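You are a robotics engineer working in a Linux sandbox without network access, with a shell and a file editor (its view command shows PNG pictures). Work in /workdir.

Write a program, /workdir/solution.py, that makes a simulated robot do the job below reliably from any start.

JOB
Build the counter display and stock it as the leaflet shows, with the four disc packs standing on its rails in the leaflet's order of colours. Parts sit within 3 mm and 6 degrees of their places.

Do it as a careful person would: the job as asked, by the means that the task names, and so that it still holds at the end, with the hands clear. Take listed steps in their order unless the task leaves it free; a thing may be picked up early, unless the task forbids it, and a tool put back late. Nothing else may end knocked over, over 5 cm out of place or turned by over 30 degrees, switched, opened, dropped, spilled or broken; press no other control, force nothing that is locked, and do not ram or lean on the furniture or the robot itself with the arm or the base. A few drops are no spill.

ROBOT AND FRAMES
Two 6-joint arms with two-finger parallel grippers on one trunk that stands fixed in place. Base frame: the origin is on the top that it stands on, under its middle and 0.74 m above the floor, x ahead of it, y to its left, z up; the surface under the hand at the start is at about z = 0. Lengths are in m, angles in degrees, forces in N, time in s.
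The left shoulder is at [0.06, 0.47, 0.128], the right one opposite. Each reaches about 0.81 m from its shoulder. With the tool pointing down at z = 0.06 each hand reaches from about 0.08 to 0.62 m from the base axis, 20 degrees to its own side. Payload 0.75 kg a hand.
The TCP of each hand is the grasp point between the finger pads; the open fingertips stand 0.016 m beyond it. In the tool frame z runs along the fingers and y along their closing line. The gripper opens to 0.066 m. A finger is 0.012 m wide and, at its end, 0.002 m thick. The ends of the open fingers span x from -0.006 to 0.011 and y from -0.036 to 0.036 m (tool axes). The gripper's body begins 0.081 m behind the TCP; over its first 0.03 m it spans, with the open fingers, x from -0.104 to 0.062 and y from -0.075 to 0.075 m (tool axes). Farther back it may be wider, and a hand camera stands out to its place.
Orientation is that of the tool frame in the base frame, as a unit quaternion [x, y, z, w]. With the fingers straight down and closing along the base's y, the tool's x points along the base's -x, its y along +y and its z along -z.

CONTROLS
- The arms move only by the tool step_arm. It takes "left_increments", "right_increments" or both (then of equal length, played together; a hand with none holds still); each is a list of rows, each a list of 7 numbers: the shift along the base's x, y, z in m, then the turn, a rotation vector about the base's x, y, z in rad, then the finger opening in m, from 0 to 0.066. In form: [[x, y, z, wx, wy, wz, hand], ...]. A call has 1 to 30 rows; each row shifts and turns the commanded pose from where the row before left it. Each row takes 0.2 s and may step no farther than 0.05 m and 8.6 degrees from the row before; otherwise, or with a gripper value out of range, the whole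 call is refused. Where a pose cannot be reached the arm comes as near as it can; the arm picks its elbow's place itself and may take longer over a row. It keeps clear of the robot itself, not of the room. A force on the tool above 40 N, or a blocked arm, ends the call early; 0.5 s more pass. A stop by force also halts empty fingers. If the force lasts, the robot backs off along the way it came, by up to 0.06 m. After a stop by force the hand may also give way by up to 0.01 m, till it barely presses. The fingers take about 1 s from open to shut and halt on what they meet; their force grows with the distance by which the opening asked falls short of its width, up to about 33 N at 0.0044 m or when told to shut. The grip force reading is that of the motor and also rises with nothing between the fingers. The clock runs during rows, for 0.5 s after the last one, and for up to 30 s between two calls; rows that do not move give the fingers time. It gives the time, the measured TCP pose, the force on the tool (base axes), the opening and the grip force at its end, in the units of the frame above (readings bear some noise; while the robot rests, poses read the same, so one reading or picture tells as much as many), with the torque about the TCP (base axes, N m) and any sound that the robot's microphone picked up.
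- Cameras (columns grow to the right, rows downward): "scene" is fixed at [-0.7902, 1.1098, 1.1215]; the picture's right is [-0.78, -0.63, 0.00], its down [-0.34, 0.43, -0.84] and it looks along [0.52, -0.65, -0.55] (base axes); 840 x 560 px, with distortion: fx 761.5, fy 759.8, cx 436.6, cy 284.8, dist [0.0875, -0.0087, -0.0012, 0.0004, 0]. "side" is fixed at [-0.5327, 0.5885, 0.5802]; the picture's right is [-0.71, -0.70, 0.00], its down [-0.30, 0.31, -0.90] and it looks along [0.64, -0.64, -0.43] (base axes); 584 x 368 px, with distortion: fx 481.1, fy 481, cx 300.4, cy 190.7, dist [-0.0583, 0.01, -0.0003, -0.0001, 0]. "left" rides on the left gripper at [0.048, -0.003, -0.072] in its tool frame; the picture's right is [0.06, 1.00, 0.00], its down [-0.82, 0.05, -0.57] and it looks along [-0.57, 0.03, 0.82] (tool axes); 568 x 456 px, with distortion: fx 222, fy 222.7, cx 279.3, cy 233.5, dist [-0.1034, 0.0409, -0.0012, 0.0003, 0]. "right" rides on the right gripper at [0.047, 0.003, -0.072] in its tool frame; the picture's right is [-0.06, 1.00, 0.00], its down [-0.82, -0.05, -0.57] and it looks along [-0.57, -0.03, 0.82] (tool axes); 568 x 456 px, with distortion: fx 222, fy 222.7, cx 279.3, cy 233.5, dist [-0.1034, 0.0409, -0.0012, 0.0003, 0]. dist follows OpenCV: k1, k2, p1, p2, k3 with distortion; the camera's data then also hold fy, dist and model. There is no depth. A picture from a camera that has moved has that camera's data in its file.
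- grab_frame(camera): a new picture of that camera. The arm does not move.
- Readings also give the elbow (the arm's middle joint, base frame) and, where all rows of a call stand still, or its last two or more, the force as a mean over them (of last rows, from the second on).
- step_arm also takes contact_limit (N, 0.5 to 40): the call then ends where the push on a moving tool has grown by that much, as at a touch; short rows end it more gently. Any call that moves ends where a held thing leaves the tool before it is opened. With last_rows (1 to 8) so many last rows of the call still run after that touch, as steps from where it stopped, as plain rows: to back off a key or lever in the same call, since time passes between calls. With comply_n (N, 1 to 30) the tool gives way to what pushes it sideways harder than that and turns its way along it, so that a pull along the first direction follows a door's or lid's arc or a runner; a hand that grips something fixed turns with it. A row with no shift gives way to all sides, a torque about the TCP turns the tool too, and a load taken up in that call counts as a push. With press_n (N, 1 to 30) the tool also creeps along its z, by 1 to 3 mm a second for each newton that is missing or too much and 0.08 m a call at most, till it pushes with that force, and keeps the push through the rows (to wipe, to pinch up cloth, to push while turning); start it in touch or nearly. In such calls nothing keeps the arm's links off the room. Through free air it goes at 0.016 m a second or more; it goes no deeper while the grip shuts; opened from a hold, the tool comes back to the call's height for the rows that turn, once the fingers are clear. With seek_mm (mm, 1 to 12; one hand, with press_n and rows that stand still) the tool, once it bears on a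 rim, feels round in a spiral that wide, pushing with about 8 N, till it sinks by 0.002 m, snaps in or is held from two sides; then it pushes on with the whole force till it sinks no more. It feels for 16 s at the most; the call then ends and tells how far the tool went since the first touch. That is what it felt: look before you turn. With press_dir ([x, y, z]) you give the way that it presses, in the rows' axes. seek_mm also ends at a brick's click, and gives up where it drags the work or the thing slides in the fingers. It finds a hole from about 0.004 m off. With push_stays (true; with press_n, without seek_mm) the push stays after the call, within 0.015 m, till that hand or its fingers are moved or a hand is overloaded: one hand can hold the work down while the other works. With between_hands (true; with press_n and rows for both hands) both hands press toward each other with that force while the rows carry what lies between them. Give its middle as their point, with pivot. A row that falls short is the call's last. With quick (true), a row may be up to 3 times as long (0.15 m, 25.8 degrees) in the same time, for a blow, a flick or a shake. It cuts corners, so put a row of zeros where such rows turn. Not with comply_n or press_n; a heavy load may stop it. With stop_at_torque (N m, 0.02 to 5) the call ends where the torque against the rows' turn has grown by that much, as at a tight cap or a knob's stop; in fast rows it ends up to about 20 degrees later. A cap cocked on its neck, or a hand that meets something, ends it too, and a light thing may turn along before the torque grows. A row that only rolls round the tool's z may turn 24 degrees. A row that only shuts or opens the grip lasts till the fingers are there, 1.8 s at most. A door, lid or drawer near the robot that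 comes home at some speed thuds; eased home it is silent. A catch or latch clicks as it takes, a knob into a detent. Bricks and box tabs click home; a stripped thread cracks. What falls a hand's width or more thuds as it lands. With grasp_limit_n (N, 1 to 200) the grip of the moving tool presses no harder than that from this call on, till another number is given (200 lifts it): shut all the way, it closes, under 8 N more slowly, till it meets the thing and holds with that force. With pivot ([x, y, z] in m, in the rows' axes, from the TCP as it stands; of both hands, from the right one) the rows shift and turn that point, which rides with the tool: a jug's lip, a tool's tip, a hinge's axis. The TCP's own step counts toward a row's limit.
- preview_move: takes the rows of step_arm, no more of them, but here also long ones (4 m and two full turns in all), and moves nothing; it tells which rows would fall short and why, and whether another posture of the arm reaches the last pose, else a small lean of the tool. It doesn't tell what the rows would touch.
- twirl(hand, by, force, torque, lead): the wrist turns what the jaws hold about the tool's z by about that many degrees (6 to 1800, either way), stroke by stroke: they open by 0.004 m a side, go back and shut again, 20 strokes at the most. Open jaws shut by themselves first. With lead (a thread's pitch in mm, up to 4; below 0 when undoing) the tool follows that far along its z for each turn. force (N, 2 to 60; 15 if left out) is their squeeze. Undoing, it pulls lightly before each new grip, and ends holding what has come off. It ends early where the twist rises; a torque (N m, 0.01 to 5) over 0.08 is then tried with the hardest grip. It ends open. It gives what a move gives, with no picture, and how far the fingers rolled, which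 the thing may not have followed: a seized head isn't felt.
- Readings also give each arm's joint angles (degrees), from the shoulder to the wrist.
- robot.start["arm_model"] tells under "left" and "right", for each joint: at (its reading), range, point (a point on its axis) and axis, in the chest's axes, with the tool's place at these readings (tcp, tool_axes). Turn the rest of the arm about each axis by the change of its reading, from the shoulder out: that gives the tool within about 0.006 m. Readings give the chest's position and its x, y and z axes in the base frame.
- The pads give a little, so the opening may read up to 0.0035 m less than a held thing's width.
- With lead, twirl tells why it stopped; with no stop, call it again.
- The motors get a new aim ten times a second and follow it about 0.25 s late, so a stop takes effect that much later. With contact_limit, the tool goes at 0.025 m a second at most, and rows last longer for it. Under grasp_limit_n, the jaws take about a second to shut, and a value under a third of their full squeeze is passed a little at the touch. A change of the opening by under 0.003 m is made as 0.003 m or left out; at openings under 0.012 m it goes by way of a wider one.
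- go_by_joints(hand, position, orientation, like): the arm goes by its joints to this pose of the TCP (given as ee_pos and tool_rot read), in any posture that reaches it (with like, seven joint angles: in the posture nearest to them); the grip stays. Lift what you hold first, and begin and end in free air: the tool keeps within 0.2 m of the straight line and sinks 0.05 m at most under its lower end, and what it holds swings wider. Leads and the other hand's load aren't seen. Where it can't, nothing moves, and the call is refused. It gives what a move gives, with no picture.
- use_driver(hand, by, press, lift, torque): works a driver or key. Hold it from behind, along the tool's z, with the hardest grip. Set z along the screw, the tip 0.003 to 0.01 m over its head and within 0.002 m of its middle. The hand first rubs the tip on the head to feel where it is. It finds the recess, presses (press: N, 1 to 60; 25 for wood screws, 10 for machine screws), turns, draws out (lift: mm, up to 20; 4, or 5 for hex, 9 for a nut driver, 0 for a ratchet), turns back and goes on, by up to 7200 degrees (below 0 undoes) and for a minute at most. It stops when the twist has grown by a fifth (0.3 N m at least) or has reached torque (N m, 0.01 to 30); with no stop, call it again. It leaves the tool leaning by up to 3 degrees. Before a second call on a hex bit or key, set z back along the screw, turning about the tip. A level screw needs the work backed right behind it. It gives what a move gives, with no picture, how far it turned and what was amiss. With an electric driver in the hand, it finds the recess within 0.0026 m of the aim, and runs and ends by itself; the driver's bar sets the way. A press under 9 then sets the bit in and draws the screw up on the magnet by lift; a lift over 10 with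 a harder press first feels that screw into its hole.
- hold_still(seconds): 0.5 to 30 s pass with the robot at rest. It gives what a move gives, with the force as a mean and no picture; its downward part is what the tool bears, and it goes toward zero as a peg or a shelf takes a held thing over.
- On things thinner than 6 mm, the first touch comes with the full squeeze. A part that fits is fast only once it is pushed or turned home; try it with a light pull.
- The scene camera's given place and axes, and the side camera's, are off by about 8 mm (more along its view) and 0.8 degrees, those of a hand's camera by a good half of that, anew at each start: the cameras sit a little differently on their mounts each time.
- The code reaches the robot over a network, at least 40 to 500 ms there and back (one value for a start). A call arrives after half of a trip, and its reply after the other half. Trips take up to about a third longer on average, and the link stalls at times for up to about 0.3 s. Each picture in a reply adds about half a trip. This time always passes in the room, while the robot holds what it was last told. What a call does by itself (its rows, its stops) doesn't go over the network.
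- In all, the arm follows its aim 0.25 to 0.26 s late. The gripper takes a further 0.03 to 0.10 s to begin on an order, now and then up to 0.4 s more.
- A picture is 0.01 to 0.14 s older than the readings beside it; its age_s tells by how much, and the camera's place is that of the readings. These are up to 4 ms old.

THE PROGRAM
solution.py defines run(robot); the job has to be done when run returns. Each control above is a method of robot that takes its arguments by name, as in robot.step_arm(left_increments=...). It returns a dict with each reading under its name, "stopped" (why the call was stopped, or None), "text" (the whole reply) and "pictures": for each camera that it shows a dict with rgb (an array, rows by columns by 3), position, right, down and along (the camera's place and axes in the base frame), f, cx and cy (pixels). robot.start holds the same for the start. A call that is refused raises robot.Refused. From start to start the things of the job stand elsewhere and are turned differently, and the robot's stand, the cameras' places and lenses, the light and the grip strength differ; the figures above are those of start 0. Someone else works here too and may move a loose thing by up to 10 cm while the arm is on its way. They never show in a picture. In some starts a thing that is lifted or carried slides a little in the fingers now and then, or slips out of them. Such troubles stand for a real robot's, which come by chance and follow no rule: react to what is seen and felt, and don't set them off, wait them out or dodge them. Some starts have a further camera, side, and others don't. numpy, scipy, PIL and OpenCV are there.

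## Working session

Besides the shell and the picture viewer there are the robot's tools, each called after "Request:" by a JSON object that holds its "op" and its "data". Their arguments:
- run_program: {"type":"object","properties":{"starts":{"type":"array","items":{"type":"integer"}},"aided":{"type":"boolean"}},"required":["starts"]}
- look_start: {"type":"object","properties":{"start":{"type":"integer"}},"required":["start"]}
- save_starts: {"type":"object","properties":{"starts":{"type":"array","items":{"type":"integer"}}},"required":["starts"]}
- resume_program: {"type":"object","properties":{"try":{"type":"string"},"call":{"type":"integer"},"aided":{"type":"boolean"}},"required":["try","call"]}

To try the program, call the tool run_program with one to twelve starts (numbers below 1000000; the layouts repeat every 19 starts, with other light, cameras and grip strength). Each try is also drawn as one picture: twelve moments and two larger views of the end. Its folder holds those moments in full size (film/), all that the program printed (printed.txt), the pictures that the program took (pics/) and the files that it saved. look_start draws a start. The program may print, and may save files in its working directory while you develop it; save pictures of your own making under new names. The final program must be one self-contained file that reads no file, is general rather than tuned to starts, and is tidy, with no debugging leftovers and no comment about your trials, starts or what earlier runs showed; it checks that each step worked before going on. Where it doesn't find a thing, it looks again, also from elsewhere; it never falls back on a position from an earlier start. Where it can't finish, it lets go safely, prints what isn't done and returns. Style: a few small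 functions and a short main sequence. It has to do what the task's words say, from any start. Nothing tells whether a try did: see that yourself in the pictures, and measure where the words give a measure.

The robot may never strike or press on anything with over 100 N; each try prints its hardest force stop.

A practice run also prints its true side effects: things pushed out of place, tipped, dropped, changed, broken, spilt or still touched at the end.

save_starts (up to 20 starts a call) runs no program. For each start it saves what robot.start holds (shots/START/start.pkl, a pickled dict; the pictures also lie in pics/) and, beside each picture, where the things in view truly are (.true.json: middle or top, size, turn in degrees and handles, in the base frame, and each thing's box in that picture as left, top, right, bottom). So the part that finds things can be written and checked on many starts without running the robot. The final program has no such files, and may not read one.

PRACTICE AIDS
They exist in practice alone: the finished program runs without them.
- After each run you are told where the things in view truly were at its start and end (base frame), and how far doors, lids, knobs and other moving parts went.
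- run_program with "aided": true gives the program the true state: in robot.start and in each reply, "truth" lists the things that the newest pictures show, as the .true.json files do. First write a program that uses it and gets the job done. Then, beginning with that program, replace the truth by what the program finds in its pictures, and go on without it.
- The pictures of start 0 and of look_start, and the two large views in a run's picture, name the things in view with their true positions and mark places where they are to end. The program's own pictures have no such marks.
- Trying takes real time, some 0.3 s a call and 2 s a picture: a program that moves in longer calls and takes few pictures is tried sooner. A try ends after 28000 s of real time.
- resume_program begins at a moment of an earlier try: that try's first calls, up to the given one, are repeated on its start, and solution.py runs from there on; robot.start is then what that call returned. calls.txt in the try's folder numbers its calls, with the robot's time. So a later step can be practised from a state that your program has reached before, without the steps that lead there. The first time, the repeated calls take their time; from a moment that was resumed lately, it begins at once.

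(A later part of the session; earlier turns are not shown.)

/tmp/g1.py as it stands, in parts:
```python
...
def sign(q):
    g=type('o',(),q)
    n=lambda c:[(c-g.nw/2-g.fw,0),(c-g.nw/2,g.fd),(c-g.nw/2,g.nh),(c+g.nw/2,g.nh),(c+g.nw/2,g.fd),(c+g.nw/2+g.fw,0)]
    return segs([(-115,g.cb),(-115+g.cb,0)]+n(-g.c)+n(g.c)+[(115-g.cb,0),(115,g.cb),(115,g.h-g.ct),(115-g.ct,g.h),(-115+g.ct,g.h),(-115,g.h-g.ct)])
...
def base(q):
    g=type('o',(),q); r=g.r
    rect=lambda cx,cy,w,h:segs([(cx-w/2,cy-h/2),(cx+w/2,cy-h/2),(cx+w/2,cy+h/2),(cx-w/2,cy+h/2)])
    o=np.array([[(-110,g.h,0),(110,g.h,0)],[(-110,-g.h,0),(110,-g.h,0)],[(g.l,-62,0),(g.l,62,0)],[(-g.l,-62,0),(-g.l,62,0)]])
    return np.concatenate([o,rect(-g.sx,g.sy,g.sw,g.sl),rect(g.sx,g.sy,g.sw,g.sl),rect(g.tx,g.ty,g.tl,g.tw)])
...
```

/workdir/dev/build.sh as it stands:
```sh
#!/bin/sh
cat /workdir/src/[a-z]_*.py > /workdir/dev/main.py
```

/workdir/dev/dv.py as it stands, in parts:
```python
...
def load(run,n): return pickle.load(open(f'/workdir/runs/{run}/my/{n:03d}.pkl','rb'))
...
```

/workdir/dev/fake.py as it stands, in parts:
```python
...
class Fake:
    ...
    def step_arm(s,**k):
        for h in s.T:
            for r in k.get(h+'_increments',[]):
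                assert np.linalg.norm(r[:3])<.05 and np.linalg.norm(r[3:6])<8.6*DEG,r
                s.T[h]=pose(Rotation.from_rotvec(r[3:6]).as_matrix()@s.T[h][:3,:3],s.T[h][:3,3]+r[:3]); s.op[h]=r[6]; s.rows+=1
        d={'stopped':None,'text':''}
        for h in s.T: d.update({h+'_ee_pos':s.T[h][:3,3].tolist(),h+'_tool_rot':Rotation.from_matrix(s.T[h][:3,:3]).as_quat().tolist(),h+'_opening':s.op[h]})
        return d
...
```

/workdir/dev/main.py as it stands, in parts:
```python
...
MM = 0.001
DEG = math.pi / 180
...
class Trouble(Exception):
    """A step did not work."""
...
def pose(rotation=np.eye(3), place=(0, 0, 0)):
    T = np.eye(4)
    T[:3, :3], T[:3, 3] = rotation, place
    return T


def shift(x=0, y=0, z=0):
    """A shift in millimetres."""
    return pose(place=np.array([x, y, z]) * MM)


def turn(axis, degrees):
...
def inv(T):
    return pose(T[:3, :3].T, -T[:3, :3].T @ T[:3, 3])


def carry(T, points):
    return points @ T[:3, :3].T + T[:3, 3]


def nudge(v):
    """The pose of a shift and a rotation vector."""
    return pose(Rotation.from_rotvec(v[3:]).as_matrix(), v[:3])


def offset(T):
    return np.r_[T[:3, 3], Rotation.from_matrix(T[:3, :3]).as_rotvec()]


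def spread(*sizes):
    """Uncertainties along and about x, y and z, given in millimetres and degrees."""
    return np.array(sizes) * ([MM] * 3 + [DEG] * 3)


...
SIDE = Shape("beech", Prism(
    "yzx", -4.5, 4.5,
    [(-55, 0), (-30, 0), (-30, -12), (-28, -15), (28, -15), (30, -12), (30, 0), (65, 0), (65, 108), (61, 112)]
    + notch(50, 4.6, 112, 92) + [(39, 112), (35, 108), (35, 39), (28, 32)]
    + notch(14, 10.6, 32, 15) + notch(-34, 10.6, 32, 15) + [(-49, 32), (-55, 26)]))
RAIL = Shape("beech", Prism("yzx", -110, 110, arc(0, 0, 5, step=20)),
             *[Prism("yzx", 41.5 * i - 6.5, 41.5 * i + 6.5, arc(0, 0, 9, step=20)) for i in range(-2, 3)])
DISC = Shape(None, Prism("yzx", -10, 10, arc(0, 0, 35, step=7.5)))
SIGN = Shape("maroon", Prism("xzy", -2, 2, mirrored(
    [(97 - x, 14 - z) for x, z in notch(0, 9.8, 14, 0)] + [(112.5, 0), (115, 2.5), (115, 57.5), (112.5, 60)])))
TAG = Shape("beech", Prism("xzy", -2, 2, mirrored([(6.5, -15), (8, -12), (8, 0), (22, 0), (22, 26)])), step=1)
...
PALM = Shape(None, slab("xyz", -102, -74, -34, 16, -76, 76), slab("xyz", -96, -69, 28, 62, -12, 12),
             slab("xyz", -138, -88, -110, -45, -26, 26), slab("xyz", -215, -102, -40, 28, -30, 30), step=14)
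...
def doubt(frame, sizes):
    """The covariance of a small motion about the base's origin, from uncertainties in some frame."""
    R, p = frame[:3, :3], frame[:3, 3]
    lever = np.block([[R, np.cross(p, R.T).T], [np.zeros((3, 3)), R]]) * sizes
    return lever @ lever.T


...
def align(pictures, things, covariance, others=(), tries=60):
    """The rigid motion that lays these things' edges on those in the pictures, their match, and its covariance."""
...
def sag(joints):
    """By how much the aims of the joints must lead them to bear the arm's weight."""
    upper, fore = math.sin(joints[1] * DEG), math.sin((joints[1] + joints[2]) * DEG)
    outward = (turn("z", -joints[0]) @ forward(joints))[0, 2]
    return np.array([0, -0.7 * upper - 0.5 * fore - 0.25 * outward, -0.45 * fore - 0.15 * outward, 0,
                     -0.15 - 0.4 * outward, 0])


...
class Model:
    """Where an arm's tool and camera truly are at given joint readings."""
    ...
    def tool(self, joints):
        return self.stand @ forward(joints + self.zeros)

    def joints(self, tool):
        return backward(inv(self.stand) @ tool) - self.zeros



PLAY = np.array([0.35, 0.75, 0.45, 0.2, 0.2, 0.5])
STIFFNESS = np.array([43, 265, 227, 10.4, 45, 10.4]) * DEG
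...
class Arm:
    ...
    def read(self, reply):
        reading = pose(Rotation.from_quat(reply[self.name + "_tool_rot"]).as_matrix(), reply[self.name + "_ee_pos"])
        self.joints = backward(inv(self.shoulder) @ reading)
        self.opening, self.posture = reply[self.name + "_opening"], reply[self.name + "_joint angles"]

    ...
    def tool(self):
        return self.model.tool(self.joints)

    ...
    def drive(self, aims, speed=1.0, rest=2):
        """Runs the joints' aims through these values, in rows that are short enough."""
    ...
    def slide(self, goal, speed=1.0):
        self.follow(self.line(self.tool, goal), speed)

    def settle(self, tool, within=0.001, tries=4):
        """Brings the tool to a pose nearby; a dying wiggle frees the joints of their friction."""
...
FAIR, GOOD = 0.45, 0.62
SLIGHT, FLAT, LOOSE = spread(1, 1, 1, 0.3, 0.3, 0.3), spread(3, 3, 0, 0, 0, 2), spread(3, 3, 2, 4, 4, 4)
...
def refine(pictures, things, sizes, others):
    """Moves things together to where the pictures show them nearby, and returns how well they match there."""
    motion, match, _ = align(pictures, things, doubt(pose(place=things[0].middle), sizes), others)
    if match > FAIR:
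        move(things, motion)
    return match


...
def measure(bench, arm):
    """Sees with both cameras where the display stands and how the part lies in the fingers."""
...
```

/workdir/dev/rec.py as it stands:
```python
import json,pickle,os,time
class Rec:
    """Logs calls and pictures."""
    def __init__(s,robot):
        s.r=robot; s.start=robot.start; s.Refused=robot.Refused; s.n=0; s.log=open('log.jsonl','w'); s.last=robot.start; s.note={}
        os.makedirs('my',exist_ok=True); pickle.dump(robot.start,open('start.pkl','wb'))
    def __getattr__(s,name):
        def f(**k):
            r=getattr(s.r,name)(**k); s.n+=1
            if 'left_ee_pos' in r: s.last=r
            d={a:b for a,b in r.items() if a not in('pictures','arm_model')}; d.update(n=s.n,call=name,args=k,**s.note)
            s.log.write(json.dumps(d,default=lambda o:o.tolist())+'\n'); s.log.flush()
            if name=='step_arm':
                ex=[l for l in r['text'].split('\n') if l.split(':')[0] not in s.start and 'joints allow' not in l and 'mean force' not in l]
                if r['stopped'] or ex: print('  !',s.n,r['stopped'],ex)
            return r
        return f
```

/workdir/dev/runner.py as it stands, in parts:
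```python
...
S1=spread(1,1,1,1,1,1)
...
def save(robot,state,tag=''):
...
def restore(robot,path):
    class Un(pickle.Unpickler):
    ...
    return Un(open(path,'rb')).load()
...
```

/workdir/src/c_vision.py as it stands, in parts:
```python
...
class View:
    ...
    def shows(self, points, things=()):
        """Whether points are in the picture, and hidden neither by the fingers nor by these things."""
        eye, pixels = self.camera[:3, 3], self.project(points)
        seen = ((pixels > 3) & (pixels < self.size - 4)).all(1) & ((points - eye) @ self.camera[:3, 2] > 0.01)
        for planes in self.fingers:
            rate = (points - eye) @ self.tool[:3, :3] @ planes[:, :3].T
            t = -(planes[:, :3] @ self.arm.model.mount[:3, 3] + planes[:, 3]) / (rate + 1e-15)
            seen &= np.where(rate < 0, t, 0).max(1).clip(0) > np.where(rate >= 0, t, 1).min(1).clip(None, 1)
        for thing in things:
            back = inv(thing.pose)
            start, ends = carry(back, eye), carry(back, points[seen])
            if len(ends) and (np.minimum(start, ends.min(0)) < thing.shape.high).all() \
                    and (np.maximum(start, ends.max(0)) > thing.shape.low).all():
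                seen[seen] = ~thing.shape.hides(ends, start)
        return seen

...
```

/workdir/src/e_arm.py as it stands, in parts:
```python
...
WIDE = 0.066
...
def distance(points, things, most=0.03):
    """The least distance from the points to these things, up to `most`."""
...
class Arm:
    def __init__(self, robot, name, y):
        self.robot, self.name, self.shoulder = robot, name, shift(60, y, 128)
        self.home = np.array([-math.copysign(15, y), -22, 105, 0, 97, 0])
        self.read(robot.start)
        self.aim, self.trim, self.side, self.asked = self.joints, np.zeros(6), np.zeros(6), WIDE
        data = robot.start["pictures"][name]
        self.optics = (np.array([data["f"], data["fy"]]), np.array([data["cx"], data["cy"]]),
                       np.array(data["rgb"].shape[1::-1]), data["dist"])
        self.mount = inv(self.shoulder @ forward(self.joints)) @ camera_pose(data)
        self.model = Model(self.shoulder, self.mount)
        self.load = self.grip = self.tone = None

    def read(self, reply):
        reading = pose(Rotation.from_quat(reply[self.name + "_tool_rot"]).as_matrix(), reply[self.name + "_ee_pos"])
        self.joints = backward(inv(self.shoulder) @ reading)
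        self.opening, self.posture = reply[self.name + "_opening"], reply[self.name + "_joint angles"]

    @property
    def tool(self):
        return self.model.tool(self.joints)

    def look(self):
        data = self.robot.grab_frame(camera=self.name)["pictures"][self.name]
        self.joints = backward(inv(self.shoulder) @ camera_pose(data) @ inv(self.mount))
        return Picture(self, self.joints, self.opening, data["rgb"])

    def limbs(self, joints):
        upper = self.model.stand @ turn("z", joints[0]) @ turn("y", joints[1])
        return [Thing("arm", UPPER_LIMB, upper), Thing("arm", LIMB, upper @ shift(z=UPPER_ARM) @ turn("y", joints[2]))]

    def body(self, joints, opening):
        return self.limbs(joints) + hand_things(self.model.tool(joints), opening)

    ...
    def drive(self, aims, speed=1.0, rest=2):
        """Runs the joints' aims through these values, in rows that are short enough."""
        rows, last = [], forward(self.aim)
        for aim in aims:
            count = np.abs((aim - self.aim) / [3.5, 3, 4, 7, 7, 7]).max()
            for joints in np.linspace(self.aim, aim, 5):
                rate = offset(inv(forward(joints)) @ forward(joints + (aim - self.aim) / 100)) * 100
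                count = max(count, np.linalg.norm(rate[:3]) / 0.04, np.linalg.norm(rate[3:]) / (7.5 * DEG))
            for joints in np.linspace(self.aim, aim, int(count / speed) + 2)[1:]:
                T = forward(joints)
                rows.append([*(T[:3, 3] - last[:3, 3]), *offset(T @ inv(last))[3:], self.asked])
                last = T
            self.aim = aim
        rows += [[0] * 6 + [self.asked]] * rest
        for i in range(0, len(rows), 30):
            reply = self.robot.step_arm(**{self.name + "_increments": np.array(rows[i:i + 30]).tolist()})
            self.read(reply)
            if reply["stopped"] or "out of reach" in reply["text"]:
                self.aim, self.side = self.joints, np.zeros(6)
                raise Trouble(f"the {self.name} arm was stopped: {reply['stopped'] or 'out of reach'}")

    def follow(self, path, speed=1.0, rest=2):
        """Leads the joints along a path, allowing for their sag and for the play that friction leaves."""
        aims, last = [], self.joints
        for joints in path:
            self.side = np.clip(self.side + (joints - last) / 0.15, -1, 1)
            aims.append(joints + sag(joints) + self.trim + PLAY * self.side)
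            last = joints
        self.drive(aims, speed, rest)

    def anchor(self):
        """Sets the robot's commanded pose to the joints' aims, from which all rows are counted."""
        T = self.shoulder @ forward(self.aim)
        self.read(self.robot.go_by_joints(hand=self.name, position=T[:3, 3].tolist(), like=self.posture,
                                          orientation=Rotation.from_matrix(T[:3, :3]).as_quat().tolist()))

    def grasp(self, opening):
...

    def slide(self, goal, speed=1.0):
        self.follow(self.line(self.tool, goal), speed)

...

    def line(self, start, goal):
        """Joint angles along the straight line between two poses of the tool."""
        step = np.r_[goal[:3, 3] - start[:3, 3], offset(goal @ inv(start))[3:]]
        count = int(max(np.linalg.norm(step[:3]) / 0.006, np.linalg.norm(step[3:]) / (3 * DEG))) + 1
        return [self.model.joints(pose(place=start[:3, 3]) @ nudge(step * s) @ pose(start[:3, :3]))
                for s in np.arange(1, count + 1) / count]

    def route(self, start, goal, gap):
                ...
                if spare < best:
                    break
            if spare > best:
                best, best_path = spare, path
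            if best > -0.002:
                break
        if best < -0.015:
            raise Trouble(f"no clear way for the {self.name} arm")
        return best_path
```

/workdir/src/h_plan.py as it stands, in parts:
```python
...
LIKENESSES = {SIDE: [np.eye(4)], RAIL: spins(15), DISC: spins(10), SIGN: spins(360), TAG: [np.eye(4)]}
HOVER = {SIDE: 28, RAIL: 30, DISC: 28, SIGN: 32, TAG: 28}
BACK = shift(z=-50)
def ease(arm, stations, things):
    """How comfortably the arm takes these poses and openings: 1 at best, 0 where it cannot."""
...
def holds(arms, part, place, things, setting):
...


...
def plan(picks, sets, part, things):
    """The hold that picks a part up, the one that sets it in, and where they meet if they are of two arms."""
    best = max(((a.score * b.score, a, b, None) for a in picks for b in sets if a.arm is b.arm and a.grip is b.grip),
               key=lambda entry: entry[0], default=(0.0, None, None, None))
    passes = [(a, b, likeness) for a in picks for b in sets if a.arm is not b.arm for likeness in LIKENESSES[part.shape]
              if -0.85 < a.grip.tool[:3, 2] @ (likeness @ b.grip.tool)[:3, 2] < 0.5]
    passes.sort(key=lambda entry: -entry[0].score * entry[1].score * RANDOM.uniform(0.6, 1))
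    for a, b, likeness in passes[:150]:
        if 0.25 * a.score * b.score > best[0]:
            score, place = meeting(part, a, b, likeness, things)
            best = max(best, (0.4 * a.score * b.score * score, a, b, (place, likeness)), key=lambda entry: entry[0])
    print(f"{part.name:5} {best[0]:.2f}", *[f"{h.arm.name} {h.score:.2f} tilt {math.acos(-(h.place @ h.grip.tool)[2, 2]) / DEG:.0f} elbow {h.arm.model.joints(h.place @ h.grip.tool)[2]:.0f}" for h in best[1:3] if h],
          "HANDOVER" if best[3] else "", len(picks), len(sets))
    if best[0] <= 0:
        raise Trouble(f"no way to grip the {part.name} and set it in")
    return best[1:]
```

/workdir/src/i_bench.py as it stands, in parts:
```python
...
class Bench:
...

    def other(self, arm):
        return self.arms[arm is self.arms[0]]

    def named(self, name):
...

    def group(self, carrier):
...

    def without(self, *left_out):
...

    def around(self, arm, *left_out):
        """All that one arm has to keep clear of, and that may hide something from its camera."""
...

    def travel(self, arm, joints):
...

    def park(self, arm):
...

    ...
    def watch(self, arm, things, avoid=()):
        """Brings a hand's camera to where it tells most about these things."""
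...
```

View /workdir/start0/pics/000_side.png

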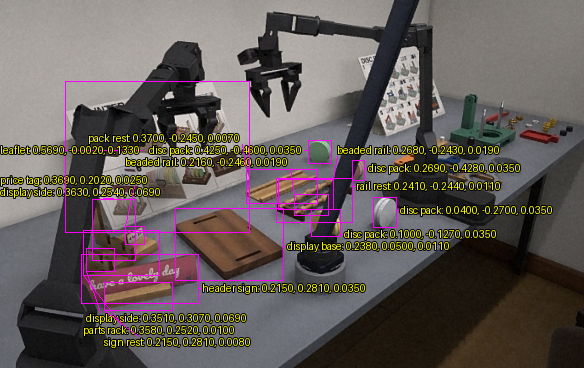

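```bash
cd /workdir && python - <<'E'
import re
p='src/c_vision.py'; s=open(p).read()
s=s.replace("""        for thing in things:
            back = inv(thing.pose)
""","""        for thing in things:
            back = inv(thing.pose)
            if thing.shape is PALM and np.linalg.norm(thing.pose[:3, 3] - self.tool[:3, 3]) < 0.002:
                continue
""")
open(p,'w').write(s)
E
sh dev/build.sh
cat > solution.py <<'E'
import sys; sys.path.insert(0,'/workdir/dev')
from runner import *
def run(robot):
    robot=Rec(robot)
    bench,order,rel=restore(robot,'/workdir/runs/012_start3/ck_93.pkl')
    arm=bench.arms[0]; base=bench.things[0]; part=arm.load
    def where(t): print(t,(offset(inv(base.pose@rel)@arm.tool@inv(arm.grip))/S1).round(1), robot.last['left_force'])
    arm.settle(shift(z=19)@base.pose@rel@arm.grip); measure(bench,arm); where('hover')
    arm.settle(base.pose@rel@shift(2,0,19)@arm.grip); where('off')
    r=robot.step_arm(left_increments=[[0]*7]*10,press_n=8,seek_mm=4,press_dir=[0,0,-1]); print(r['text']); arm.read(r); where('sought')
    measure(bench,arm); where('measured')
    r=robot.step_arm(left_increments=[[0]*7]*10); arm.read(r); where('still')
E
```

```text
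(no output)
```

Request:
{"op": "resume_program", "data": {"try": "012_start3", "call": 93}}

```text
start 3: the program ran to its end; ended at 295 s after 14 calls; force stops 0; side effects: di side1 is still touched; picture: runs/013_start3/film.png
truly, at the start (base frame, m): display base middle [0.279, 0.02, 0.011], turned -87.0 degrees; display side middle [0.377, 0.349, 0.069], turned -112.0 degrees; display side middle [0.357, 0.299, 0.069], turned -112.0 degrees; price tag middle [0.332, 0.252, 0.025], turned -112.0 degrees; header sign middle [0.218, 0.317, 0.035], turned -79.0 degrees; beaded rail middle [0.202, -0.274, 0.019], turned -99.0 degrees; beaded rail middle [0.253, -0.282, 0.019], turned -99.0 degrees; disc pack middle [0.265, -0.454, 0.035], turned 14.0 degrees; disc pack middle [0.419, -0.071, 0.035], turned -156.0 degrees; disc pack middle [0.435, -0.38, 0.035], turned -19.0 degrees; disc pack middle [0.132, -0.017, 0.035], turned -140.0 degrees; pack rest middle [0.37, -0.245, 0.007], turned -90.0 degrees; leaflet middle [0.566, 0.034, 0.133], turned -87.0 degrees; rail rest middle [0.227, -0.278, 0.011], turned -99.0 degrees; parts rack middle [0.352, 0.3, 0.01], turned -112.0 degrees; sign rest middle [0.218, 0.317, 0.008], turned -79.0 degrees
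truly, at the end (base frame, m): display base middle [0.279, 0.02, 0.011], turned -86.0 degrees; display side middle [0.377, 0.35, 0.069], turned -112.0 degrees; display side middle [0.279, 0.114, 0.085], turned -86.0 degrees; price tag middle [0.332, 0.253, 0.025], turned -112.0 degrees; header sign middle [0.218, 0.317, 0.035], turned -79.0 degrees; beaded rail middle [0.202, -0.274, 0.019], turned -99.0 degrees; beaded rail middle [0.253, -0.282, 0.019], turned -99.0 degrees; disc pack middle [0.265, -0.454, 0.035], turned 14.0 degrees; disc pack middle [0.419, -0.071, 0.035], turned -156.0 degrees; disc pack middle [0.435, -0.38, 0.035], turned -19.0 degrees; disc pack middle [0.132, -0.017, 0.035], turned -140.0 degrees; parts rack middle [0.352, 0.301, 0.01], turned -112.0 degrees; sign rest middle [0.218, 0.317, 0.008], turned -79.0 degrees; leaflet middle [0.566, 0.034, 0.133], turned -87.0 degrees; pack rest middle [0.37, -0.245, 0.007], turned -90.0 degrees; rail rest middle [0.227, -0.278, 0.011], turned -99.0 degrees
      settle [-0.4 -2.5  0.5  0.1  0.2 -0.1]
      settle [-0.   0.2  1.5 -0.1  0.2  0.1]
      settle [ 0.2  1.4 -1.3 -0.1 -0.1 -0.1]
      settle [ 0.3 -0.7  0.7  0.2  0.  -0.1]
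   measure 0.88 0.79 [-0.6 -0.   0.2  0.1  0.2  0.1] [-0.2 -0.2 -0.3 -0.1  0.1 -0.1]
hover [ 0.5 -0.  18.4  0.2 -0.   0.2] [0.2, 0.0, 0.1]
      settle [-0.2  0.7  1.1 -0.2  0.1  0.3]
      settle [-0.3 -1.  -1.4  0.1 -0.  -0.2]
      settle [-0.7 -0.9 -0.5  0.2 -0.1  0.1]
      settle [ 2.1 -0.3 -0.3  0.   0.1 -0.1]
off [ 2.3 -2.2 19.  -0.1 -0.   0.1] [-0.1, 1.0, -0.1]
  ! 11 None ['the left tool went since the first touch: [-0.002, 0.0017, -0.0021]']
clock: 291.4
left_ee_pos: [0.2658, 0.1049, 0.0614]
left_tool_rot: [0.003, 0.993, -0.008, 0.116]
left_force: [-2.2, 7.2, 11.7]
left_mean force: [0.51, -0.02, 9.28]
left_moment: [0.01, 0.02, -0.08]
left_opening: 0.008
left_grip_force: 21.6
left_joint angles: [66.1, 14.8, 0.0, 104.6, -14.4, 55.2, 73.4]
left_elbow: [0.1141, 0.347, 0.403]
right_ee_pos: [0.3533, 0.0314, 0.1857]
right_tool_rot: [0.87, -0.332, -0.292, -0.217]
right_force: [-1.5, -1.2, 0.0]
right_mean force: [-1.65, -1.76, -0.1]
right_moment: [-0.02, -0.05, -0.01]
right_opening: 0.0659
right_grip_force: 0.0
right_joint angles: [46.6, 38.3, 0.0, 50.4, 41.5, 81.3, -94.4]
right_elbow: [0.2199, -0.3009, 0.326]
left joints allow a turn about the tool's z of: [240.0, -100.0]
the left tool went since the first touch: [-0.002, 0.0017, -0.0021]
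chest position: [-0.0, -0.0, 0.1278]
chest axes: [[1.0, 0.0, 0.0001], [0.0, 1.0, 0.0001], [-0.0001, -0.0001, 1.0]]
sought [ 3.9 -2.6 13.2  0.9 -0.9  0.5] [-2.2, 7.2, 11.7]
   measure 0.87 0.78 [-0.  -0.3  2.4 -0.9  0.3  0.1] [-0.  -0.2  0.2  0.   0.1  0.1]
measured [ 3.8 -2.  15.   0.  -0.8  0.5] [-2.2, 7.2, 11.7]
still [ 4.4 -1.9 15.4 -0.1 -0.8  0.6] [-1.5, 5.3, 12.0]
```

```bash
cd /workdir && cat > dev/xp.py <<'E'
from runner import *
def effort(arm,joints,point,force):
    """joint lead for a force at a tool point"""
    at=lambda q: carry(arm.model.tool(q),point)
    J=np.array([at(joints+0.01*e)-at(joints) for e in np.eye(6)])/0.01/DEG
    return J@force/STIFFNESS
def press(arm,poses,forces,point,rest=3,speed=1.0):
    aims=[];last=arm.joints
    for T,F in zip(poses,forces):
        q=arm.model.joints(T)
        arm.side=np.clip(arm.side+(q-last)/0.15,-1,1); last=q
        aims.append(q+sag(q)+arm.trim+PLAY*arm.side+effort(arm,q,point,F))
    arm.drive(aims,speed,rest)
E
cat > solution.py <<'E'
import sys; sys.path.insert(0,'/workdir/dev')
from xp import *
def run(robot):
    robot=Rec(robot)
    st=3 if abs(robot.start['clock']-0)>0 and robot.start['left_ee_pos'][0]>0 and os.getcwd().endswith('start3') else 0
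    bench,order,rel=restore(robot,'/workdir/runs/012_start3/ck_93.pkl' if st==3 else '/workdir/runs/012_start0/ck_140.pkl')
    arm=bench.arms[0]; base=bench.things[0]; part=arm.load
    def where(t):
        P=inv(base.pose@rel)@arm.tool@inv(arm.grip)
        print(t,(offset(P@shift(4.5,0,-15))/S1).round(1), robot.last['left_force'])
    def at(x,z,lean,yaw=0): return base.pose@rel@shift(x,0,z)@turn('z',yaw)@turn('y',lean)@shift(-4.5,0,15)@arm.grip
    arm.slide(at(2.3,5,12)); arm.settle(at(2.3,4,12),0.0015); measure(bench,arm); where('hover')
    R=(base.pose@rel)[:3,:3]; pt=carry(inv(arm.grip),np.array([4.5,0,-15])*MM)
    n=6
    press(arm,[at(2.3,z,12) for z in np.linspace(4,-2,n)],[R@[0,0,-2*i/n] for i in range(n)],pt); where('down')
    press(arm,[at(x,-3,12) for x in np.linspace(2.3,4.8,n)],[R@[1.5*i/n,0,-2] for i in range(n)],pt); where('drag')
    press(arm,[at(4.8,-4,12,y) for y in (1,2,1,0,-1,-2,-1,0,1,0,-1,0)],[R@[1.5,0,-2]]*12,pt); where('yaw')
    press(arm,[at(4.8,-5,l) for l in np.linspace(12,0,n)],[R@[1.5*(1-i/n),0,-2] for i in range(n)],pt); where('upright')
    press(arm,[at(4.5,z,0) for z in np.linspace(-5,-15,n)],[R@[0,0,-3]]*n,pt); where('home')
    measure(bench,arm); where('measured')
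E
```

```text
(no output)
```

Request:
{"op": "resume_program", "data": {"try": "012_start3", "call": 93}}

```text
start 3: the program ran to its end; ended at 266 s after 12 calls; force stops 0; side effects: di side1 is still touched; picture: runs/014_start3/film.png
truly, at the start (base frame, m): display base middle [0.279, 0.02, 0.011], turned -87.0 degrees; display side middle [0.377, 0.349, 0.069], turned -112.0 degrees; display side middle [0.357, 0.299, 0.069], turned -112.0 degrees; price tag middle [0.332, 0.252, 0.025], turned -112.0 degrees; header sign middle [0.218, 0.317, 0.035], turned -79.0 degrees; beaded rail middle [0.202, -0.274, 0.019], turned -99.0 degrees; beaded rail middle [0.253, -0.282, 0.019], turned -99.0 degrees; disc pack middle [0.265, -0.454, 0.035], turned 14.0 degrees; disc pack middle [0.419, -0.071, 0.035], turned -156.0 degrees; disc pack middle [0.435, -0.38, 0.035], turned -19.0 degrees; disc pack middle [0.132, -0.017, 0.035], turned -140.0 degrees; pack rest middle [0.37, -0.245, 0.007], turned -90.0 degrees; leaflet middle [0.566, 0.034, 0.133], turned -87.0 degrees; rail rest middle [0.227, -0.278, 0.011], turned -99.0 degrees; parts rack middle [0.352, 0.3, 0.01], turned -112.0 degrees; sign rest middle [0.218, 0.317, 0.008], turned -79.0 degrees
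truly, at the end (base frame, m): display base middle [0.279, 0.02, 0.011], turned -87.0 degrees; display side middle [0.377, 0.35, 0.069], turned -112.0 degrees; display side middle [0.281, 0.117, 0.071], turned -86.0 degrees; price tag middle [0.332, 0.253, 0.025], turned -112.0 degrees; header sign middle [0.218, 0.317, 0.035], turned -79.0 degrees; beaded rail middle [0.202, -0.274, 0.019], turned -99.0 degrees; beaded rail middle [0.253, -0.282, 0.019], turned -99.0 degrees; disc pack middle [0.265, -0.454, 0.035], turned 14.0 degrees; disc pack middle [0.419, -0.071, 0.035], turned -156.0 degrees; disc pack middle [0.435, -0.38, 0.035], turned -19.0 degrees; disc pack middle [0.132, -0.017, 0.035], turned -140.0 degrees; parts rack middle [0.352, 0.301, 0.01], turned -112.0 degrees; sign rest middle [0.218, 0.317, 0.008], turned -79.0 degrees; leaflet middle [0.566, 0.034, 0.133], turned -87.0 degrees; pack rest middle [0.37, -0.245, 0.007], turned -90.0 degrees; rail rest middle [0.227, -0.278, 0.011], turned -99.0 degrees
      settle [-0.2 -2.2  1.1  0.3  0.2  0.1]
      settle [ 0.3  0.8  0.2 -0.3  0.1 -0.2]
   measure 0.88 0.8 [-0.5 -0.   0.5  0.1  0.1  0.1] [ 0.1 -0.3  0.  -0.   0.2 -0.2]
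hover [ 1.1 -0.1  3.7  0.  12.1  0.4] [-0.9, -0.4, -0.7]
down [ 2.1 -0.7 -1.2 -0.1 12.  -0. ] [-0.4, 1.7, 8.5]
drag [ 4.4 -0.5 -3.9 -0.2 12.2  0.4] [-0.2, 8.4, 2.6]
yaw [ 4.5 -1.  -4.3 -0.5 12.2  0.3] [0.0, 5.9, 0.1]
upright [ 4.5 -0.9 -6.2 -0.3 -0.   0.2] [3.0, -7.6, -2.5]
home [  4.4  -1.1 -14.6  -0.3  -0.    0.3] [-0.5, 1.0, 11.5]
   measure 0.88 0.76 [-0.1  0.3  0.2  0.1  0.1 -0.1] [ 0.1  0.3 -0.1  0.   0.   0. ]
measured [  4.3  -0.4 -14.9  -0.1  -0.    0.2] [-0.5, 1.0, 11.5]
```

Request:
{"op": "resume_program", "data": {"try": "012_start0", "call": 140}}

```text
start 0: the program ran to its end; ended at 463 s after 14 calls; force stops 0; side effects: di side1 is still touched; picture: runs/015_start0/film.png
truly, at the start (base frame, m): display base middle [0.238, 0.05, 0.011], turned -8.0 degrees; display side middle [0.351, 0.307, 0.069], turned -78.0 degrees; display side middle [0.363, 0.254, 0.069], turned -78.0 degrees; price tag middle [0.369, 0.202, 0.025], turned -78.0 degrees; header sign middle [0.215, 0.281, 0.035], turned -114.0 degrees; beaded rail middle [0.216, -0.246, 0.019], turned -86.0 degrees; beaded rail middle [0.268, -0.243, 0.019], turned -86.0 degrees; disc pack middle [0.269, -0.428, 0.035], turned -85.0 degrees; disc pack middle [0.04, -0.27, 0.035], turned 2.0 degrees; disc pack middle [0.1, -0.127, 0.035], turned -86.0 degrees; disc pack middle [0.425, -0.46, 0.035], turned -72.0 degrees; leaflet middle [0.569, -0.002, 0.133], turned -90.0 degrees; rail rest middle [0.241, -0.244, 0.011], turned -86.0 degrees; pack rest middle [0.37, -0.245, 0.007], turned -90.0 degrees; parts rack middle [0.358, 0.252, 0.01], turned -78.0 degrees; sign rest middle [0.215, 0.281, 0.008], turned -114.0 degrees
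truly, at the end (base frame, m): display base middle [0.239, 0.05, 0.011], turned -8.0 degrees; display side middle [0.351, 0.308, 0.069], turned -78.0 degrees; display side middle [0.144, 0.07, 0.071], turned -8.0 degrees; price tag middle [0.369, 0.202, 0.025], turned -78.0 degrees; header sign middle [0.215, 0.281, 0.035], turned -114.0 degrees; beaded rail middle [0.216, -0.246, 0.019], turned -86.0 degrees; beaded rail middle [0.268, -0.243, 0.019], turned -86.0 degrees; disc pack middle [0.269, -0.428, 0.035], turned -85.0 degrees; disc pack middle [0.04, -0.27, 0.035], turned 2.0 degrees; disc pack middle [0.1, -0.127, 0.035], turned -86.0 degrees; disc pack middle [0.425, -0.46, 0.035], turned -72.0 degrees; sign rest middle [0.215, 0.281, 0.008], turned -114.0 degrees; parts rack middle [0.358, 0.253, 0.01], turned -78.0 degrees; leaflet middle [0.569, -0.002, 0.133], turned -90.0 degrees; rail rest middle [0.241, -0.244, 0.011], turned -86.0 degrees; pack rest middle [0.37, -0.245, 0.007], turned -90.0 degrees
      settle [ 0.3 -0.9  4.7  0.1  0.5  0.1]
      settle [ 0.3  2.  -1.1  0.1 -0.  -0.2]
      settle [-2.2  0.9  0.4  0.  -0.1 -0.1]
      settle [ 0.7 -0.9 -2.3 -0.  -0.3  0.1]
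   measure 0.86 0.83 [-0.3 -0.3  0.5 -0.1 -0.   0.1] [-0.7 -0.  -0.3 -0.1  0.1  0. ]
hover [ 2.2 -1.5  6.8 -0.2 11.8  0. ] [-0.2, 1.7, -0.7]
down [ 2.3  1.3 -1.1 -0.  12.2 -0.1] [-0.1, 1.8, 8.4]
drag [ 4.9  0.7 -3.5  0.2 11.8 -0.5] [-5.8, 3.7, 3.6]
yaw [ 5.7  0.3 -4.5  0.6 11.  -1. ] [-3.3, -3.0, 5.9]
upright [ 5.8  0.8 -8.3 -0.1 -0.2  0. ] [1.7, -5.1, -2.8]
home [  5.1   0.2 -14.4  -0.1  -0.1   0.1] [2.6, -5.7, 12.3]
   measure 0.83 0.76 [-0.   0.  -0.  -0.   0.2 -0.2] [ 1.   0.1 -0.3 -0.2  0.1  0.1]
measured [  4.   -0.6 -14.7  -0.    0.   -0.3] [2.6, -5.7, 12.3]
```

```bash
cd /workdir && cat > solution.py <<'E'
import sys; sys.path.insert(0,'/workdir/dev')
from xp import *
def run(robot):
    robot=Rec(robot)
    st=3 if os.getcwd().endswith('start3') else 0
    bench,order,rel=restore(robot,'/workdir/runs/012_start3/ck_93.pkl' if st==3 else '/workdir/runs/012_start0/ck_140.pkl')
    arm=bench.arms[0]; base=bench.things[0]; part=arm.load
    T=shift(z=30)@base.pose@rel@arm.grip; g=arm.model.joints(T)
    def err(t): print(t,((arm.tool[:3,3]-T[:3,3])/MM).round(1),(arm.joints-g).round(2),(arm.aim-arm.joints-sag(g)).round(2))
    arm.trim=np.zeros(6)
    for i in range(5):
        c=g+sag(g)+arm.trim
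        arm.drive([c + size * PLAY for size in np.repeat([1.5, -1.3, 1.1, -0.9, 0.7, -0.5, 0], 2)]); err('wiggle0')
    for k in range(3):
        arm.trim=np.zeros(6)
        arm.slide(shift(*RANDOM.normal(size=2)*8,15)@T); arm.slide(T); err('arrive')
        for i in range(5):
            e=g-arm.joints
            want=np.where(np.abs(e)>0.05,np.sign(e),0)
            lead=(arm.aim-arm.joints-sag(g))
            arm.drive([arm.aim+e*np.where(want*arm.side>0,1,1)+np.where(want*arm.side<=0,(want-arm.side)*PLAY*0.6*np.abs(want),0)]); arm.side=np.where(want!=0,want,arm.side); err('  nudge')
E
```

```text
(no output)
```

Request:
{"op": "resume_program", "data": {"try": "012_start0", "call": 140}}

```text
start 0: the program ran to its end; ended at 482 s after 26 calls; force stops 0; side effects: di side1 is still touched; picture: runs/016_start0/film.png
truly, at the start (base frame, m): display base middle [0.238, 0.05, 0.011], turned -8.0 degrees; display side middle [0.351, 0.307, 0.069], turned -78.0 degrees; display side middle [0.363, 0.254, 0.069], turned -78.0 degrees; price tag middle [0.369, 0.202, 0.025], turned -78.0 degrees; header sign middle [0.215, 0.281, 0.035], turned -114.0 degrees; beaded rail middle [0.216, -0.246, 0.019], turned -86.0 degrees; beaded rail middle [0.268, -0.243, 0.019], turned -86.0 degrees; disc pack middle [0.269, -0.428, 0.035], turned -85.0 degrees; disc pack middle [0.04, -0.27, 0.035], turned 2.0 degrees; disc pack middle [0.1, -0.127, 0.035], turned -86.0 degrees; disc pack middle [0.425, -0.46, 0.035], turned -72.0 degrees; leaflet middle [0.569, -0.002, 0.133], turned -90.0 degrees; rail rest middle [0.241, -0.244, 0.011], turned -86.0 degrees; pack rest middle [0.37, -0.245, 0.007], turned -90.0 degrees; parts rack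 middle [0.358, 0.252, 0.01], turned -78.0 degrees; sign rest middle [0.215, 0.281, 0.008], turned -114.0 degrees
truly, at the end (base frame, m): display base middle [0.238, 0.05, 0.011], turned -8.0 degrees; display side middle [0.351, 0.308, 0.069], turned -78.0 degrees; display side middle [0.144, 0.069, 0.102], turned -7.0 degrees; price tag middle [0.369, 0.202, 0.025], turned -78.0 degrees; header sign middle [0.215, 0.281, 0.035], turned -114.0 degrees; beaded rail middle [0.216, -0.246, 0.019], turned -86.0 degrees; beaded rail middle [0.268, -0.243, 0.019], turned -86.0 degrees; disc pack middle [0.269, -0.428, 0.035], turned -85.0 degrees; disc pack middle [0.04, -0.27, 0.035], turned 2.0 degrees; disc pack middle [0.1, -0.127, 0.035], turned -86.0 degrees; disc pack middle [0.425, -0.46, 0.035], turned -72.0 degrees; sign rest middle [0.215, 0.281, 0.008], turned -114.0 degrees; parts rack middle [0.358, 0.253, 0.01], turned -78.0 degrees; leaflet middle [0.569, -0.002, 0.133], turned -90.0 degrees; rail rest middle [0.241, -0.244, 0.011], turned -86.0 degrees; pack rest middle [0.37, -0.245, 0.007], turned -90.0 degrees
wiggle0 [-1.2  2.6 -4. ] [-0.06  0.14  0.69 -0.12 -0.26 -0.19] [ 0.06 -0.14 -0.69  0.12  0.26  0.19]
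wiggle0 [-1.3  0.7 -2.7] [-0.11  0.12  0.36 -0.13 -0.31 -0.24] [ 0.11 -0.12 -0.36  0.13  0.31  0.24]
wiggle0 [-0.1  1.1 -3.1] [ 0.13  0.3   0.19 -0.26 -0.06 -0.07] [-0.13 -0.3  -0.19  0.26  0.06  0.07]
wiggle0 [ 0.2 -0.2 -3.2] [ 0.1   0.5  -0.16 -0.19  0.01 -0.01] [-0.1  -0.5   0.16  0.19 -0.01  0.01]
wiggle0 [-0.4 -1.  -1.9] [-0.    0.31 -0.16 -0.14 -0.15 -0.21] [ 0.   -0.31  0.16  0.14  0.15  0.21]
arrive [-0.4  0.2 -3.1] [-0.04  0.24  0.25 -0.02 -0.35  0.38] [-0.12  0.51  0.2   0.18  0.15  0.12]
  nudge [-0.   1.9 -1.9] [-0.03  0.18  0.21  0.14  0.21 -0.2 ] [-0.09 -0.57 -0.55  0.05  0.17 -0.28]
  nudge [-0.7 -0.5 -1.7] [ 0.02  0.21 -0.02 -0.26 -0.16  0.  ] [-0.12 -0.78 -0.53  0.09  0.1   0.32]
  nudge [-0.2 -0.  -1. ] [ 0.03  0.12 -0.   -0.14 -0.04  0.15] [-0.15 -0.9  -0.52  0.47  0.37  0.16]
  nudge [ 1.1  0.3 -0.1] [-0.03  0.15 -0.15  0.37  0.24 -0.39] [-0.12 -1.05 -0.37  0.1   0.13 -0.05]
  nudge [-1.3 -0.5  0.9] [-0.04 -0.09 -0.07 -0.29  0.02  0.11] [-0.08 -0.96  0.24  0.14 -0.13  0.44]
arrive [-0.8  0.5 -3. ] [-0.09  0.34  0.11 -0.03 -0.06 -0.4 ] [-0.26  0.41  0.34  0.02 -0.14 -0.1 ]
  nudge [-0.7  1.2 -2.9] [-0.08  0.37  0.08  0.02  0.17  0.1 ] [ 0.24 -0.86 -0.28 -0.   -0.07  0.4 ]
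  nudge [ 0.1 -1.2 -1.8] [ 0.03  0.05  0.17 -0.08 -0.65  0.05] [ 0.21 -0.91 -0.46  0.08  0.34 -0.26]
  nudge [0.2 1.3 0.5] [ 0.07 -0.05  0.07 -0.04  0.3  -0.06] [ 0.14 -0.86 -0.52  0.25  0.28 -0.19]
  nudge [0.1 0.1 0.4] [-0.02 -0.08  0.05  0.06 -0.02  0.07] [-0.26  0.12 -0.58  0.19  0.05  0.33]
  nudge [-1.1 -0.5  0.4] [-0.2  -0.06  0.01  0.08 -0.08 -0.11] [-0.07  0.18 -0.59 -0.13  0.13 -0.16]
arrive [-0.  -0.3 -3.8] [ 0.1   0.5  -0.05 -0.25 -0.18  0.24] [ 0.25  0.25 -0.32  0.26 -0.02  0.26]
  nudge [ 0.2  0.9 -3.6] [ 0.12  0.43  0.08 -0.18 -0.   -0.16] [-0.3  -1.08  0.1   0.45  0.22 -0.18]
  nudge [0.5 0.4 0.3] [-0.07 -0.09  0.11  0.3  -0.02 -0.02] [-0.22 -0.99 -0.55  0.15  0.24  0.44]
  nudge [-0.5  0.2  1.5] [-0.15 -0.2   0.05  0.18  0.09 -0.07] [ 0.35  0.12 -0.6  -0.28  0.15  0.51]
  nudge [ 0.2 -0.1  1.6] [ 0.23 -0.19 -0.05 -0.43  0.06  0.57] [ 0.12  0.31 -0.55  0.15 -0.15 -0.05]
  nudge [ 1.3 -1.3  1.1] [ 0.1  -0.17 -0.05  0.1  -0.31 -0.3 ] [-0.41  0.48 -0.5   0.29  0.17 -0.35]
```

```bash
cd /workdir
python - <<'E'
p='src/e_arm.py'; s=open(p).read()
a=s.index("    def follow(self, path"); b=s.index("    def anchor(self)")
s=s[:a]+'''    def follow(self, path, speed=1.0, rest=2, force=np.zeros(3)):
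        """Leads the joints along a path, allowing for their sag and play, and builds up a force on the way."""
        aims, last = [], self.joints
        for joints, push in zip(path, np.linspace(self.force, force, len(path) + 1)[1:]):
            levers = np.array([self.model.tool(joints + 0.01 * e) - self.model.tool(joints) for e in np.eye(6)])
            torques = levers[:, :3, 3] @ push / (0.01 * DEG)
            self.side = np.clip(self.side + (joints - last) / 0.15, -1, 1)
            aims.append(joints + sag(joints) + self.trim + PLAY * self.side + torques / STIFFNESS)
            last = joints
        self.force = force
        self.drive(aims, speed, rest)

'''+s[b:]
a=s.index("    def slide(self"); b=s.index("    def line(self")
s=s[:a]+'''    def slide(self, *goals, speed=1.0, force=np.zeros(3)):
        """Moves the tool along straight lines."""
        self.follow([q for a, b in zip((self.tool, *goals), goals) for q in self.line(a, b)], speed, 2, force)

    def settle(self, tool, within=0.0012):
        """Brings the tool to a pose in free air, trimming the joints' aims by what they miss."""
        self.slide(tool)
        for _ in range(5):
            error = offset(inv(tool) @ self.tool)
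            print("      settle", (error / spread(1, 1, 1, 1, 1, 1)).round(1))
            if np.linalg.norm(error * [1, 1, 1, 0.08, 0.08, 0.08]) < within:
                return
            self.trim = np.clip(self.trim + 0.5 * (self.model.joints(tool) - self.joints), -1.5, 1.5)
            self.slide(tool)

'''+s[b:]
s=s.replace("int(max(np.linalg.norm(step[:3]) / 0.006, np.linalg.norm(step[3:]) / (3 * DEG))) + 1","int(max(np.linalg.norm(step[:3]) / 0.004, np.linalg.norm(step[3:]) / (2.5 * DEG))) + 1")
s=s.replace('''        self.read(robot.start)
        self.aim, self.trim, self.side, self.asked = self.joints, np.zeros(6), np.zeros(6), WIDE
''','''        self.load = self.grip = self.tone = None
        self.read(robot.start)
        self.aim, self.asked = self.joints, WIDE
        self.trim, self.side, self.force = np.zeros(6), np.zeros(6), np.zeros(3)
''').replace('''        self.model = Model(self.shoulder, self.mount)
        self.load = self.grip = self.tone = None
''','''        self.model = Model(self.shoulder, self.mount)
''').replace('''reply[self.name + "_joint angles"]
''','''reply[self.name + "_joint angles"]
        if self.load:
            self.load.pose = self.tool @ inv(self.grip)
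''').replace("self.aim, self.side = self.joints, np.zeros(6)","self.aim, self.side, self.force = self.joints, np.zeros(6), np.zeros(3)")
open(p,'w').write(s)
p='src/h_plan.py'; s=open(p).read()
s=s.replace("SIGN: 32, TAG: 28}","SIGN: 44, TAG: 28}")
open(p,'w').write(s)
E
cat > src/j_handle.py <<'E'


# ---------------------------------------------------------------- handling parts

TABS = {SIDE: ([turn("z", a) @ shift(4.5, 0, -15) for a in (0, 180)], 2.5, 12),
        TAG: ([turn("z", a) @ shift(2, 0, -15) for a in (90, -90)], 1.8, 18)}
LEVELS = {RAIL: (21,), DISC: (14,), SIGN: (38, 24)}


def show(T):
    return (offset(T) / spread(1, 1, 1, 1, 1, 1)).round(1)


def close_on(arm, part, grip):
    """Slides the open fingers over a part and shuts them."""
    tool = part.pose @ grip.tool
    arm.settle(tool @ shift(z=-32), 0.0015)
    arm.slide(tool)
    print("      at", show(inv(tool) @ arm.tool))
    arm.grasp(0.0)
    error = offset(inv(tool) @ arm.tool)
    print("      shut", show(inv(tool) @ arm.tool), arm.opening)
    if abs(arm.opening - grip.width + 0.001) > 0.0025:
        raise Trouble(f"the fingers missed the {part.name}")
    arm.load, arm.grip, part.carrier = part, grip.tool @ nudge(error * [1, 0, 1, 0, 1, 0]), None


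def let_go(arm, opening):
    """Takes the strain out of the arm, opens the fingers and draws them back."""
    arm.side = np.zeros(6)
    arm.slide(arm.tool)
    tool, arm.load = arm.tool, None
    arm.grasp(opening)
    print("      opened", show(inv(tool) @ arm.tool))
    arm.slide(tool @ BACK)
    print("      back", show(inv(tool) @ arm.tool))


def pick(bench, part, hold):
    """Grips a part where it stands and lifts it clear."""
    arm, grip = hold.arm, hold.grip
    bench.park(bench.other(arm))
    part.pose, arm.asked = hold.place, grip.loose
    bench.travel(arm, arm.model.joints(part.pose @ grip.tool @ BACK))
    before = part.pose
    match = refine([arm.look()], [part], spread(2, 2, 1, 1.5, 1.5, 1.5), bench.around(arm, part))
    print("   pick", part.name, round(match, 2), show(inv(before) @ part.pose))
    if match < FAIR:
        raise Trouble(f"the {part.name} is not where it was")
    close_on(arm, part, grip)
    arm.slide(shift(z=HOVER[part.shape]) @ arm.tool, speed=0.5)


def hands(bench):
    return [thing for arm in bench.arms for thing in arm.body(arm.joints, arm.opening)]


def see_grip(bench, arm, pictures):
    """Sees how the part lies in the fingers."""
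    part = arm.load
    before = part.pose
    motion, match, _ = align(pictures, [part], doubt(arm.tool, spread(2.5, 1, 2, 1.5, 3, 1.5)),
                             bench.without(part) + hands(bench))
    if match < FAIR:
        raise Trouble(f"the {part.name} was not seen in the fingers")
    part.pose = motion @ part.pose
    arm.grip = inv(part.pose) @ arm.tool
    print("      grip", round(match, 2), show(inv(before) @ part.pose))


def see_display(bench, pictures):
    display = bench.group(bench.base)
    before = bench.base.pose
    match = refine(pictures, display, spread(1.5, 1.5, 0.5, 0.2, 0.2, 1), bench.without(*display) + hands(bench))
    print("      display", round(match, 2), show(inv(before) @ bench.base.pose))
    if match < FAIR:
        raise Trouble("the display is not where it was")


def hand_over(bench, giver, taker, place, likeness):
    part, grip = giver.arm.load, taker.grip
    bench.travel(giver.arm, giver.arm.model.joints(place @ giver.arm.grip))
    taker.arm.asked = grip.loose
    bench.travel(taker.arm, taker.arm.model.joints(part.pose @ likeness @ grip.tool @ BACK))
    see_grip(bench, giver.arm, bench.look())
    part.pose, giver.arm.grip = part.pose @ likeness, inv(likeness) @ giver.arm.grip
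    close_on(taker.arm, part, grip)
    let_go(giver.arm, giver.grip.loose)
    bench.park(giver.arm)


def tuck_in(bench, arm, goal):
    """Leans a tab so that one edge finds the slot, draws that edge to the slot's wall and rights the part."""
    edges, inset, lean = TABS[arm.load.shape]

    def at(edge, x, z, lean, yaw=0):
        return goal @ edge @ shift(x, 0, 15 + z) @ turn("z", yaw) @ turn("y", lean) @ inv(edge) @ arm.grip

    def where(t):
        print("      " + t, show(inv(edge) @ shift(z=-15) @ inv(goal) @ arm.load.pose @ edge))

    edge = max(edges, key=lambda e: ease(arm, [(at(e, 0, z, lean), arm.opening) for z in (-4, 4)], bench.around(arm)))
    down, aside = np.array([0, 0, -2.0]), 1.5 * (goal @ edge)[:3, 0]
    arm.settle(at(edge, -inset, 5, lean))
    arm.slide(at(edge, -inset, -2, lean), speed=0.5, force=down); where("down")
    arm.slide(*[at(edge, x, -3, lean) for x in np.linspace(-inset, 0.3, 6)], force=down + aside); where("drag")
    arm.slide(*[at(edge, 0.3, -4, lean, yaw) for yaw in (1, 2, 0, -2, 0, 1, -1, 0)], force=down + aside); where("yaw")
    if (inv(goal) @ arm.load.pose @ edge)[2, 3] > -0.0005:
        return
    arm.slide(at(edge, 0.3, -5, 0), force=down); where("upright")
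    arm.slide(goal @ arm.grip, speed=0.5, force=1.5 * down); where("home")


def lower_in(arm, goal):
    """Lowers a part into place, taking aim anew just before each thing that guides it."""
    for level in LEVELS[arm.load.shape]:
        arm.settle(shift(z=level) @ goal @ arm.grip)
    arm.slide(goal @ arm.grip, speed=0.5, force=np.array([0, 0, -2.0]))
    print("      lowered", show(inv(goal) @ arm.load.pose))


def miss(part, goal):
    """How far the farthest point of a part lies from where it belongs."""
    points = carry(inv(goal) @ part.pose, part.shape.points[::5])
    return np.abs(part.shape.distance(points)).max()


def set_in(bench, hold, place):
    """Sets the held part into its place on the base, and lets go once the pictures show it there."""
    arm, part, base = hold.arm, hold.arm.load, bench.base
    hover = shift(z=HOVER[part.shape])
    bench.travel(arm, arm.model.joints(hover @ base.pose @ place @ arm.grip))
    bench.watch(bench.other(arm), [part], arm.body(arm.model.joints(base.pose @ place @ arm.grip @ BACK), WIDE))
    for _ in range(5):
        pictures = bench.look()
        see_display(bench, pictures)
        see_grip(bench, arm, pictures)
        if part.shape in TABS:
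            tuck_in(bench, arm, base.pose @ place)
        else:
            lower_in(arm, base.pose @ place)
        pictures = bench.look()
        see_display(bench, pictures)
        see_grip(bench, arm, pictures)
        print("   set", part.name, show(inv(base.pose @ place) @ part.pose), round(miss(part, base.pose @ place) / MM, 1))
        if miss(part, base.pose @ place) < 0.003:
            let_go(arm, hold.grip.snug)
            part.pose, part.carrier = base.pose @ place, base
            pictures = bench.look()
            motion, match, _ = align(pictures, [part], doubt(part.pose, LOOSE), bench.without(part) + hands(bench))
            print("   left", round(match, 2), show(inv(part.pose) @ motion @ part.pose))
            return
        arm.slide(pose(place=[0, 0, (hover @ base.pose @ place)[2, 3] - part.pose[2, 3]]) @ arm.tool, speed=0.5)
    raise Trouble(f"the {part.name} did not go in")


def fit(bench, parts, place):
    """Brings whichever of these parts is handiest to a place on the base."""
    options = []
    for part in parts:
        things = bench.without(part)
        options.append((*plan(holds(bench.arms, part, part.pose, things, False),
                              holds(bench.arms, part, bench.base.pose @ place, things, True), part, things), part))
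    score, first, last, meeting_place, part = max(options, key=lambda option: option[0])
    if score <= 0:
        raise Trouble(f"no way to grip the {part.name} and set it in")
    place = inv(bench.base.pose) @ last.place
    pick(bench, part, first)
    if meeting_place:
        hand_over(bench, first, last, *meeting_place)
    set_in(bench, last, place)


def steps(bench, order):
    """The leaflet's steps: the name and colour of each part, and its place on the base."""
    ends = sorted((shift(-97), shift(97)), key=lambda place: (bench.base.pose @ place)[1, 3])
    return [*[("side", "beech", place) for place in ends],
            ("rail", "beech", shift(0, 14, 20)), ("rail", "beech", shift(0, -34, 20)),
            *[("pack", colour, shift(41.5 * (i - 1.5), -10, 52)) for i, colour in enumerate(order)],
            ("sign", "maroon", shift(0, 50, 78)), ("tag", "beech", shift(0, -61.7, 0))]
E
python - <<'E'
p='/workdir/src/h_plan.py'; s=open(p).read()
s=s.replace('''    if best[0] <= 0:
        raise Trouble(f"no way to grip the {part.name} and set it in")
    return best[1:]''','''    return best''').replace('''"""The hold that picks a part up, the one''','''"""A score, the hold that picks a part up, the one''')
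open(p,'w').write(s)
p='/workdir/src/i_bench.py'; s=open(p).read()
s=s.replace('''    def other(self, arm):''','''    @property
    def base(self):
        return self.things[0]

    def look(self):
        return [arm.look() for arm in self.arms]

    def other(self, arm):''')
open(p,'w').write(s)
E
sh dev/build.sh
cat > solution.py <<'E'
import sys; sys.path.insert(0,'/workdir/dev')
from runner import *
def run(robot):
    robot=Rec(robot); t0=time.process_time()
    st=os.getcwd().split('start')[-1]
    bench,order=restore(robot,{'3':'/workdir/runs/012_start3/ck_79.pkl','0':'/workdir/runs/012_start0/ck_125.pkl'}[st])
    for a in bench.arms: a.force=np.zeros(3)
    for i,(name,colour,place) in enumerate(steps(bench,order)):
        fit(bench,[t for t in bench.named(name) if t.colour==colour and t.carrier is not bench.base],place)
        save(robot,(bench,order,i+1),name)
    print(time.process_time()-t0)
E
```

```text
(no output)
```

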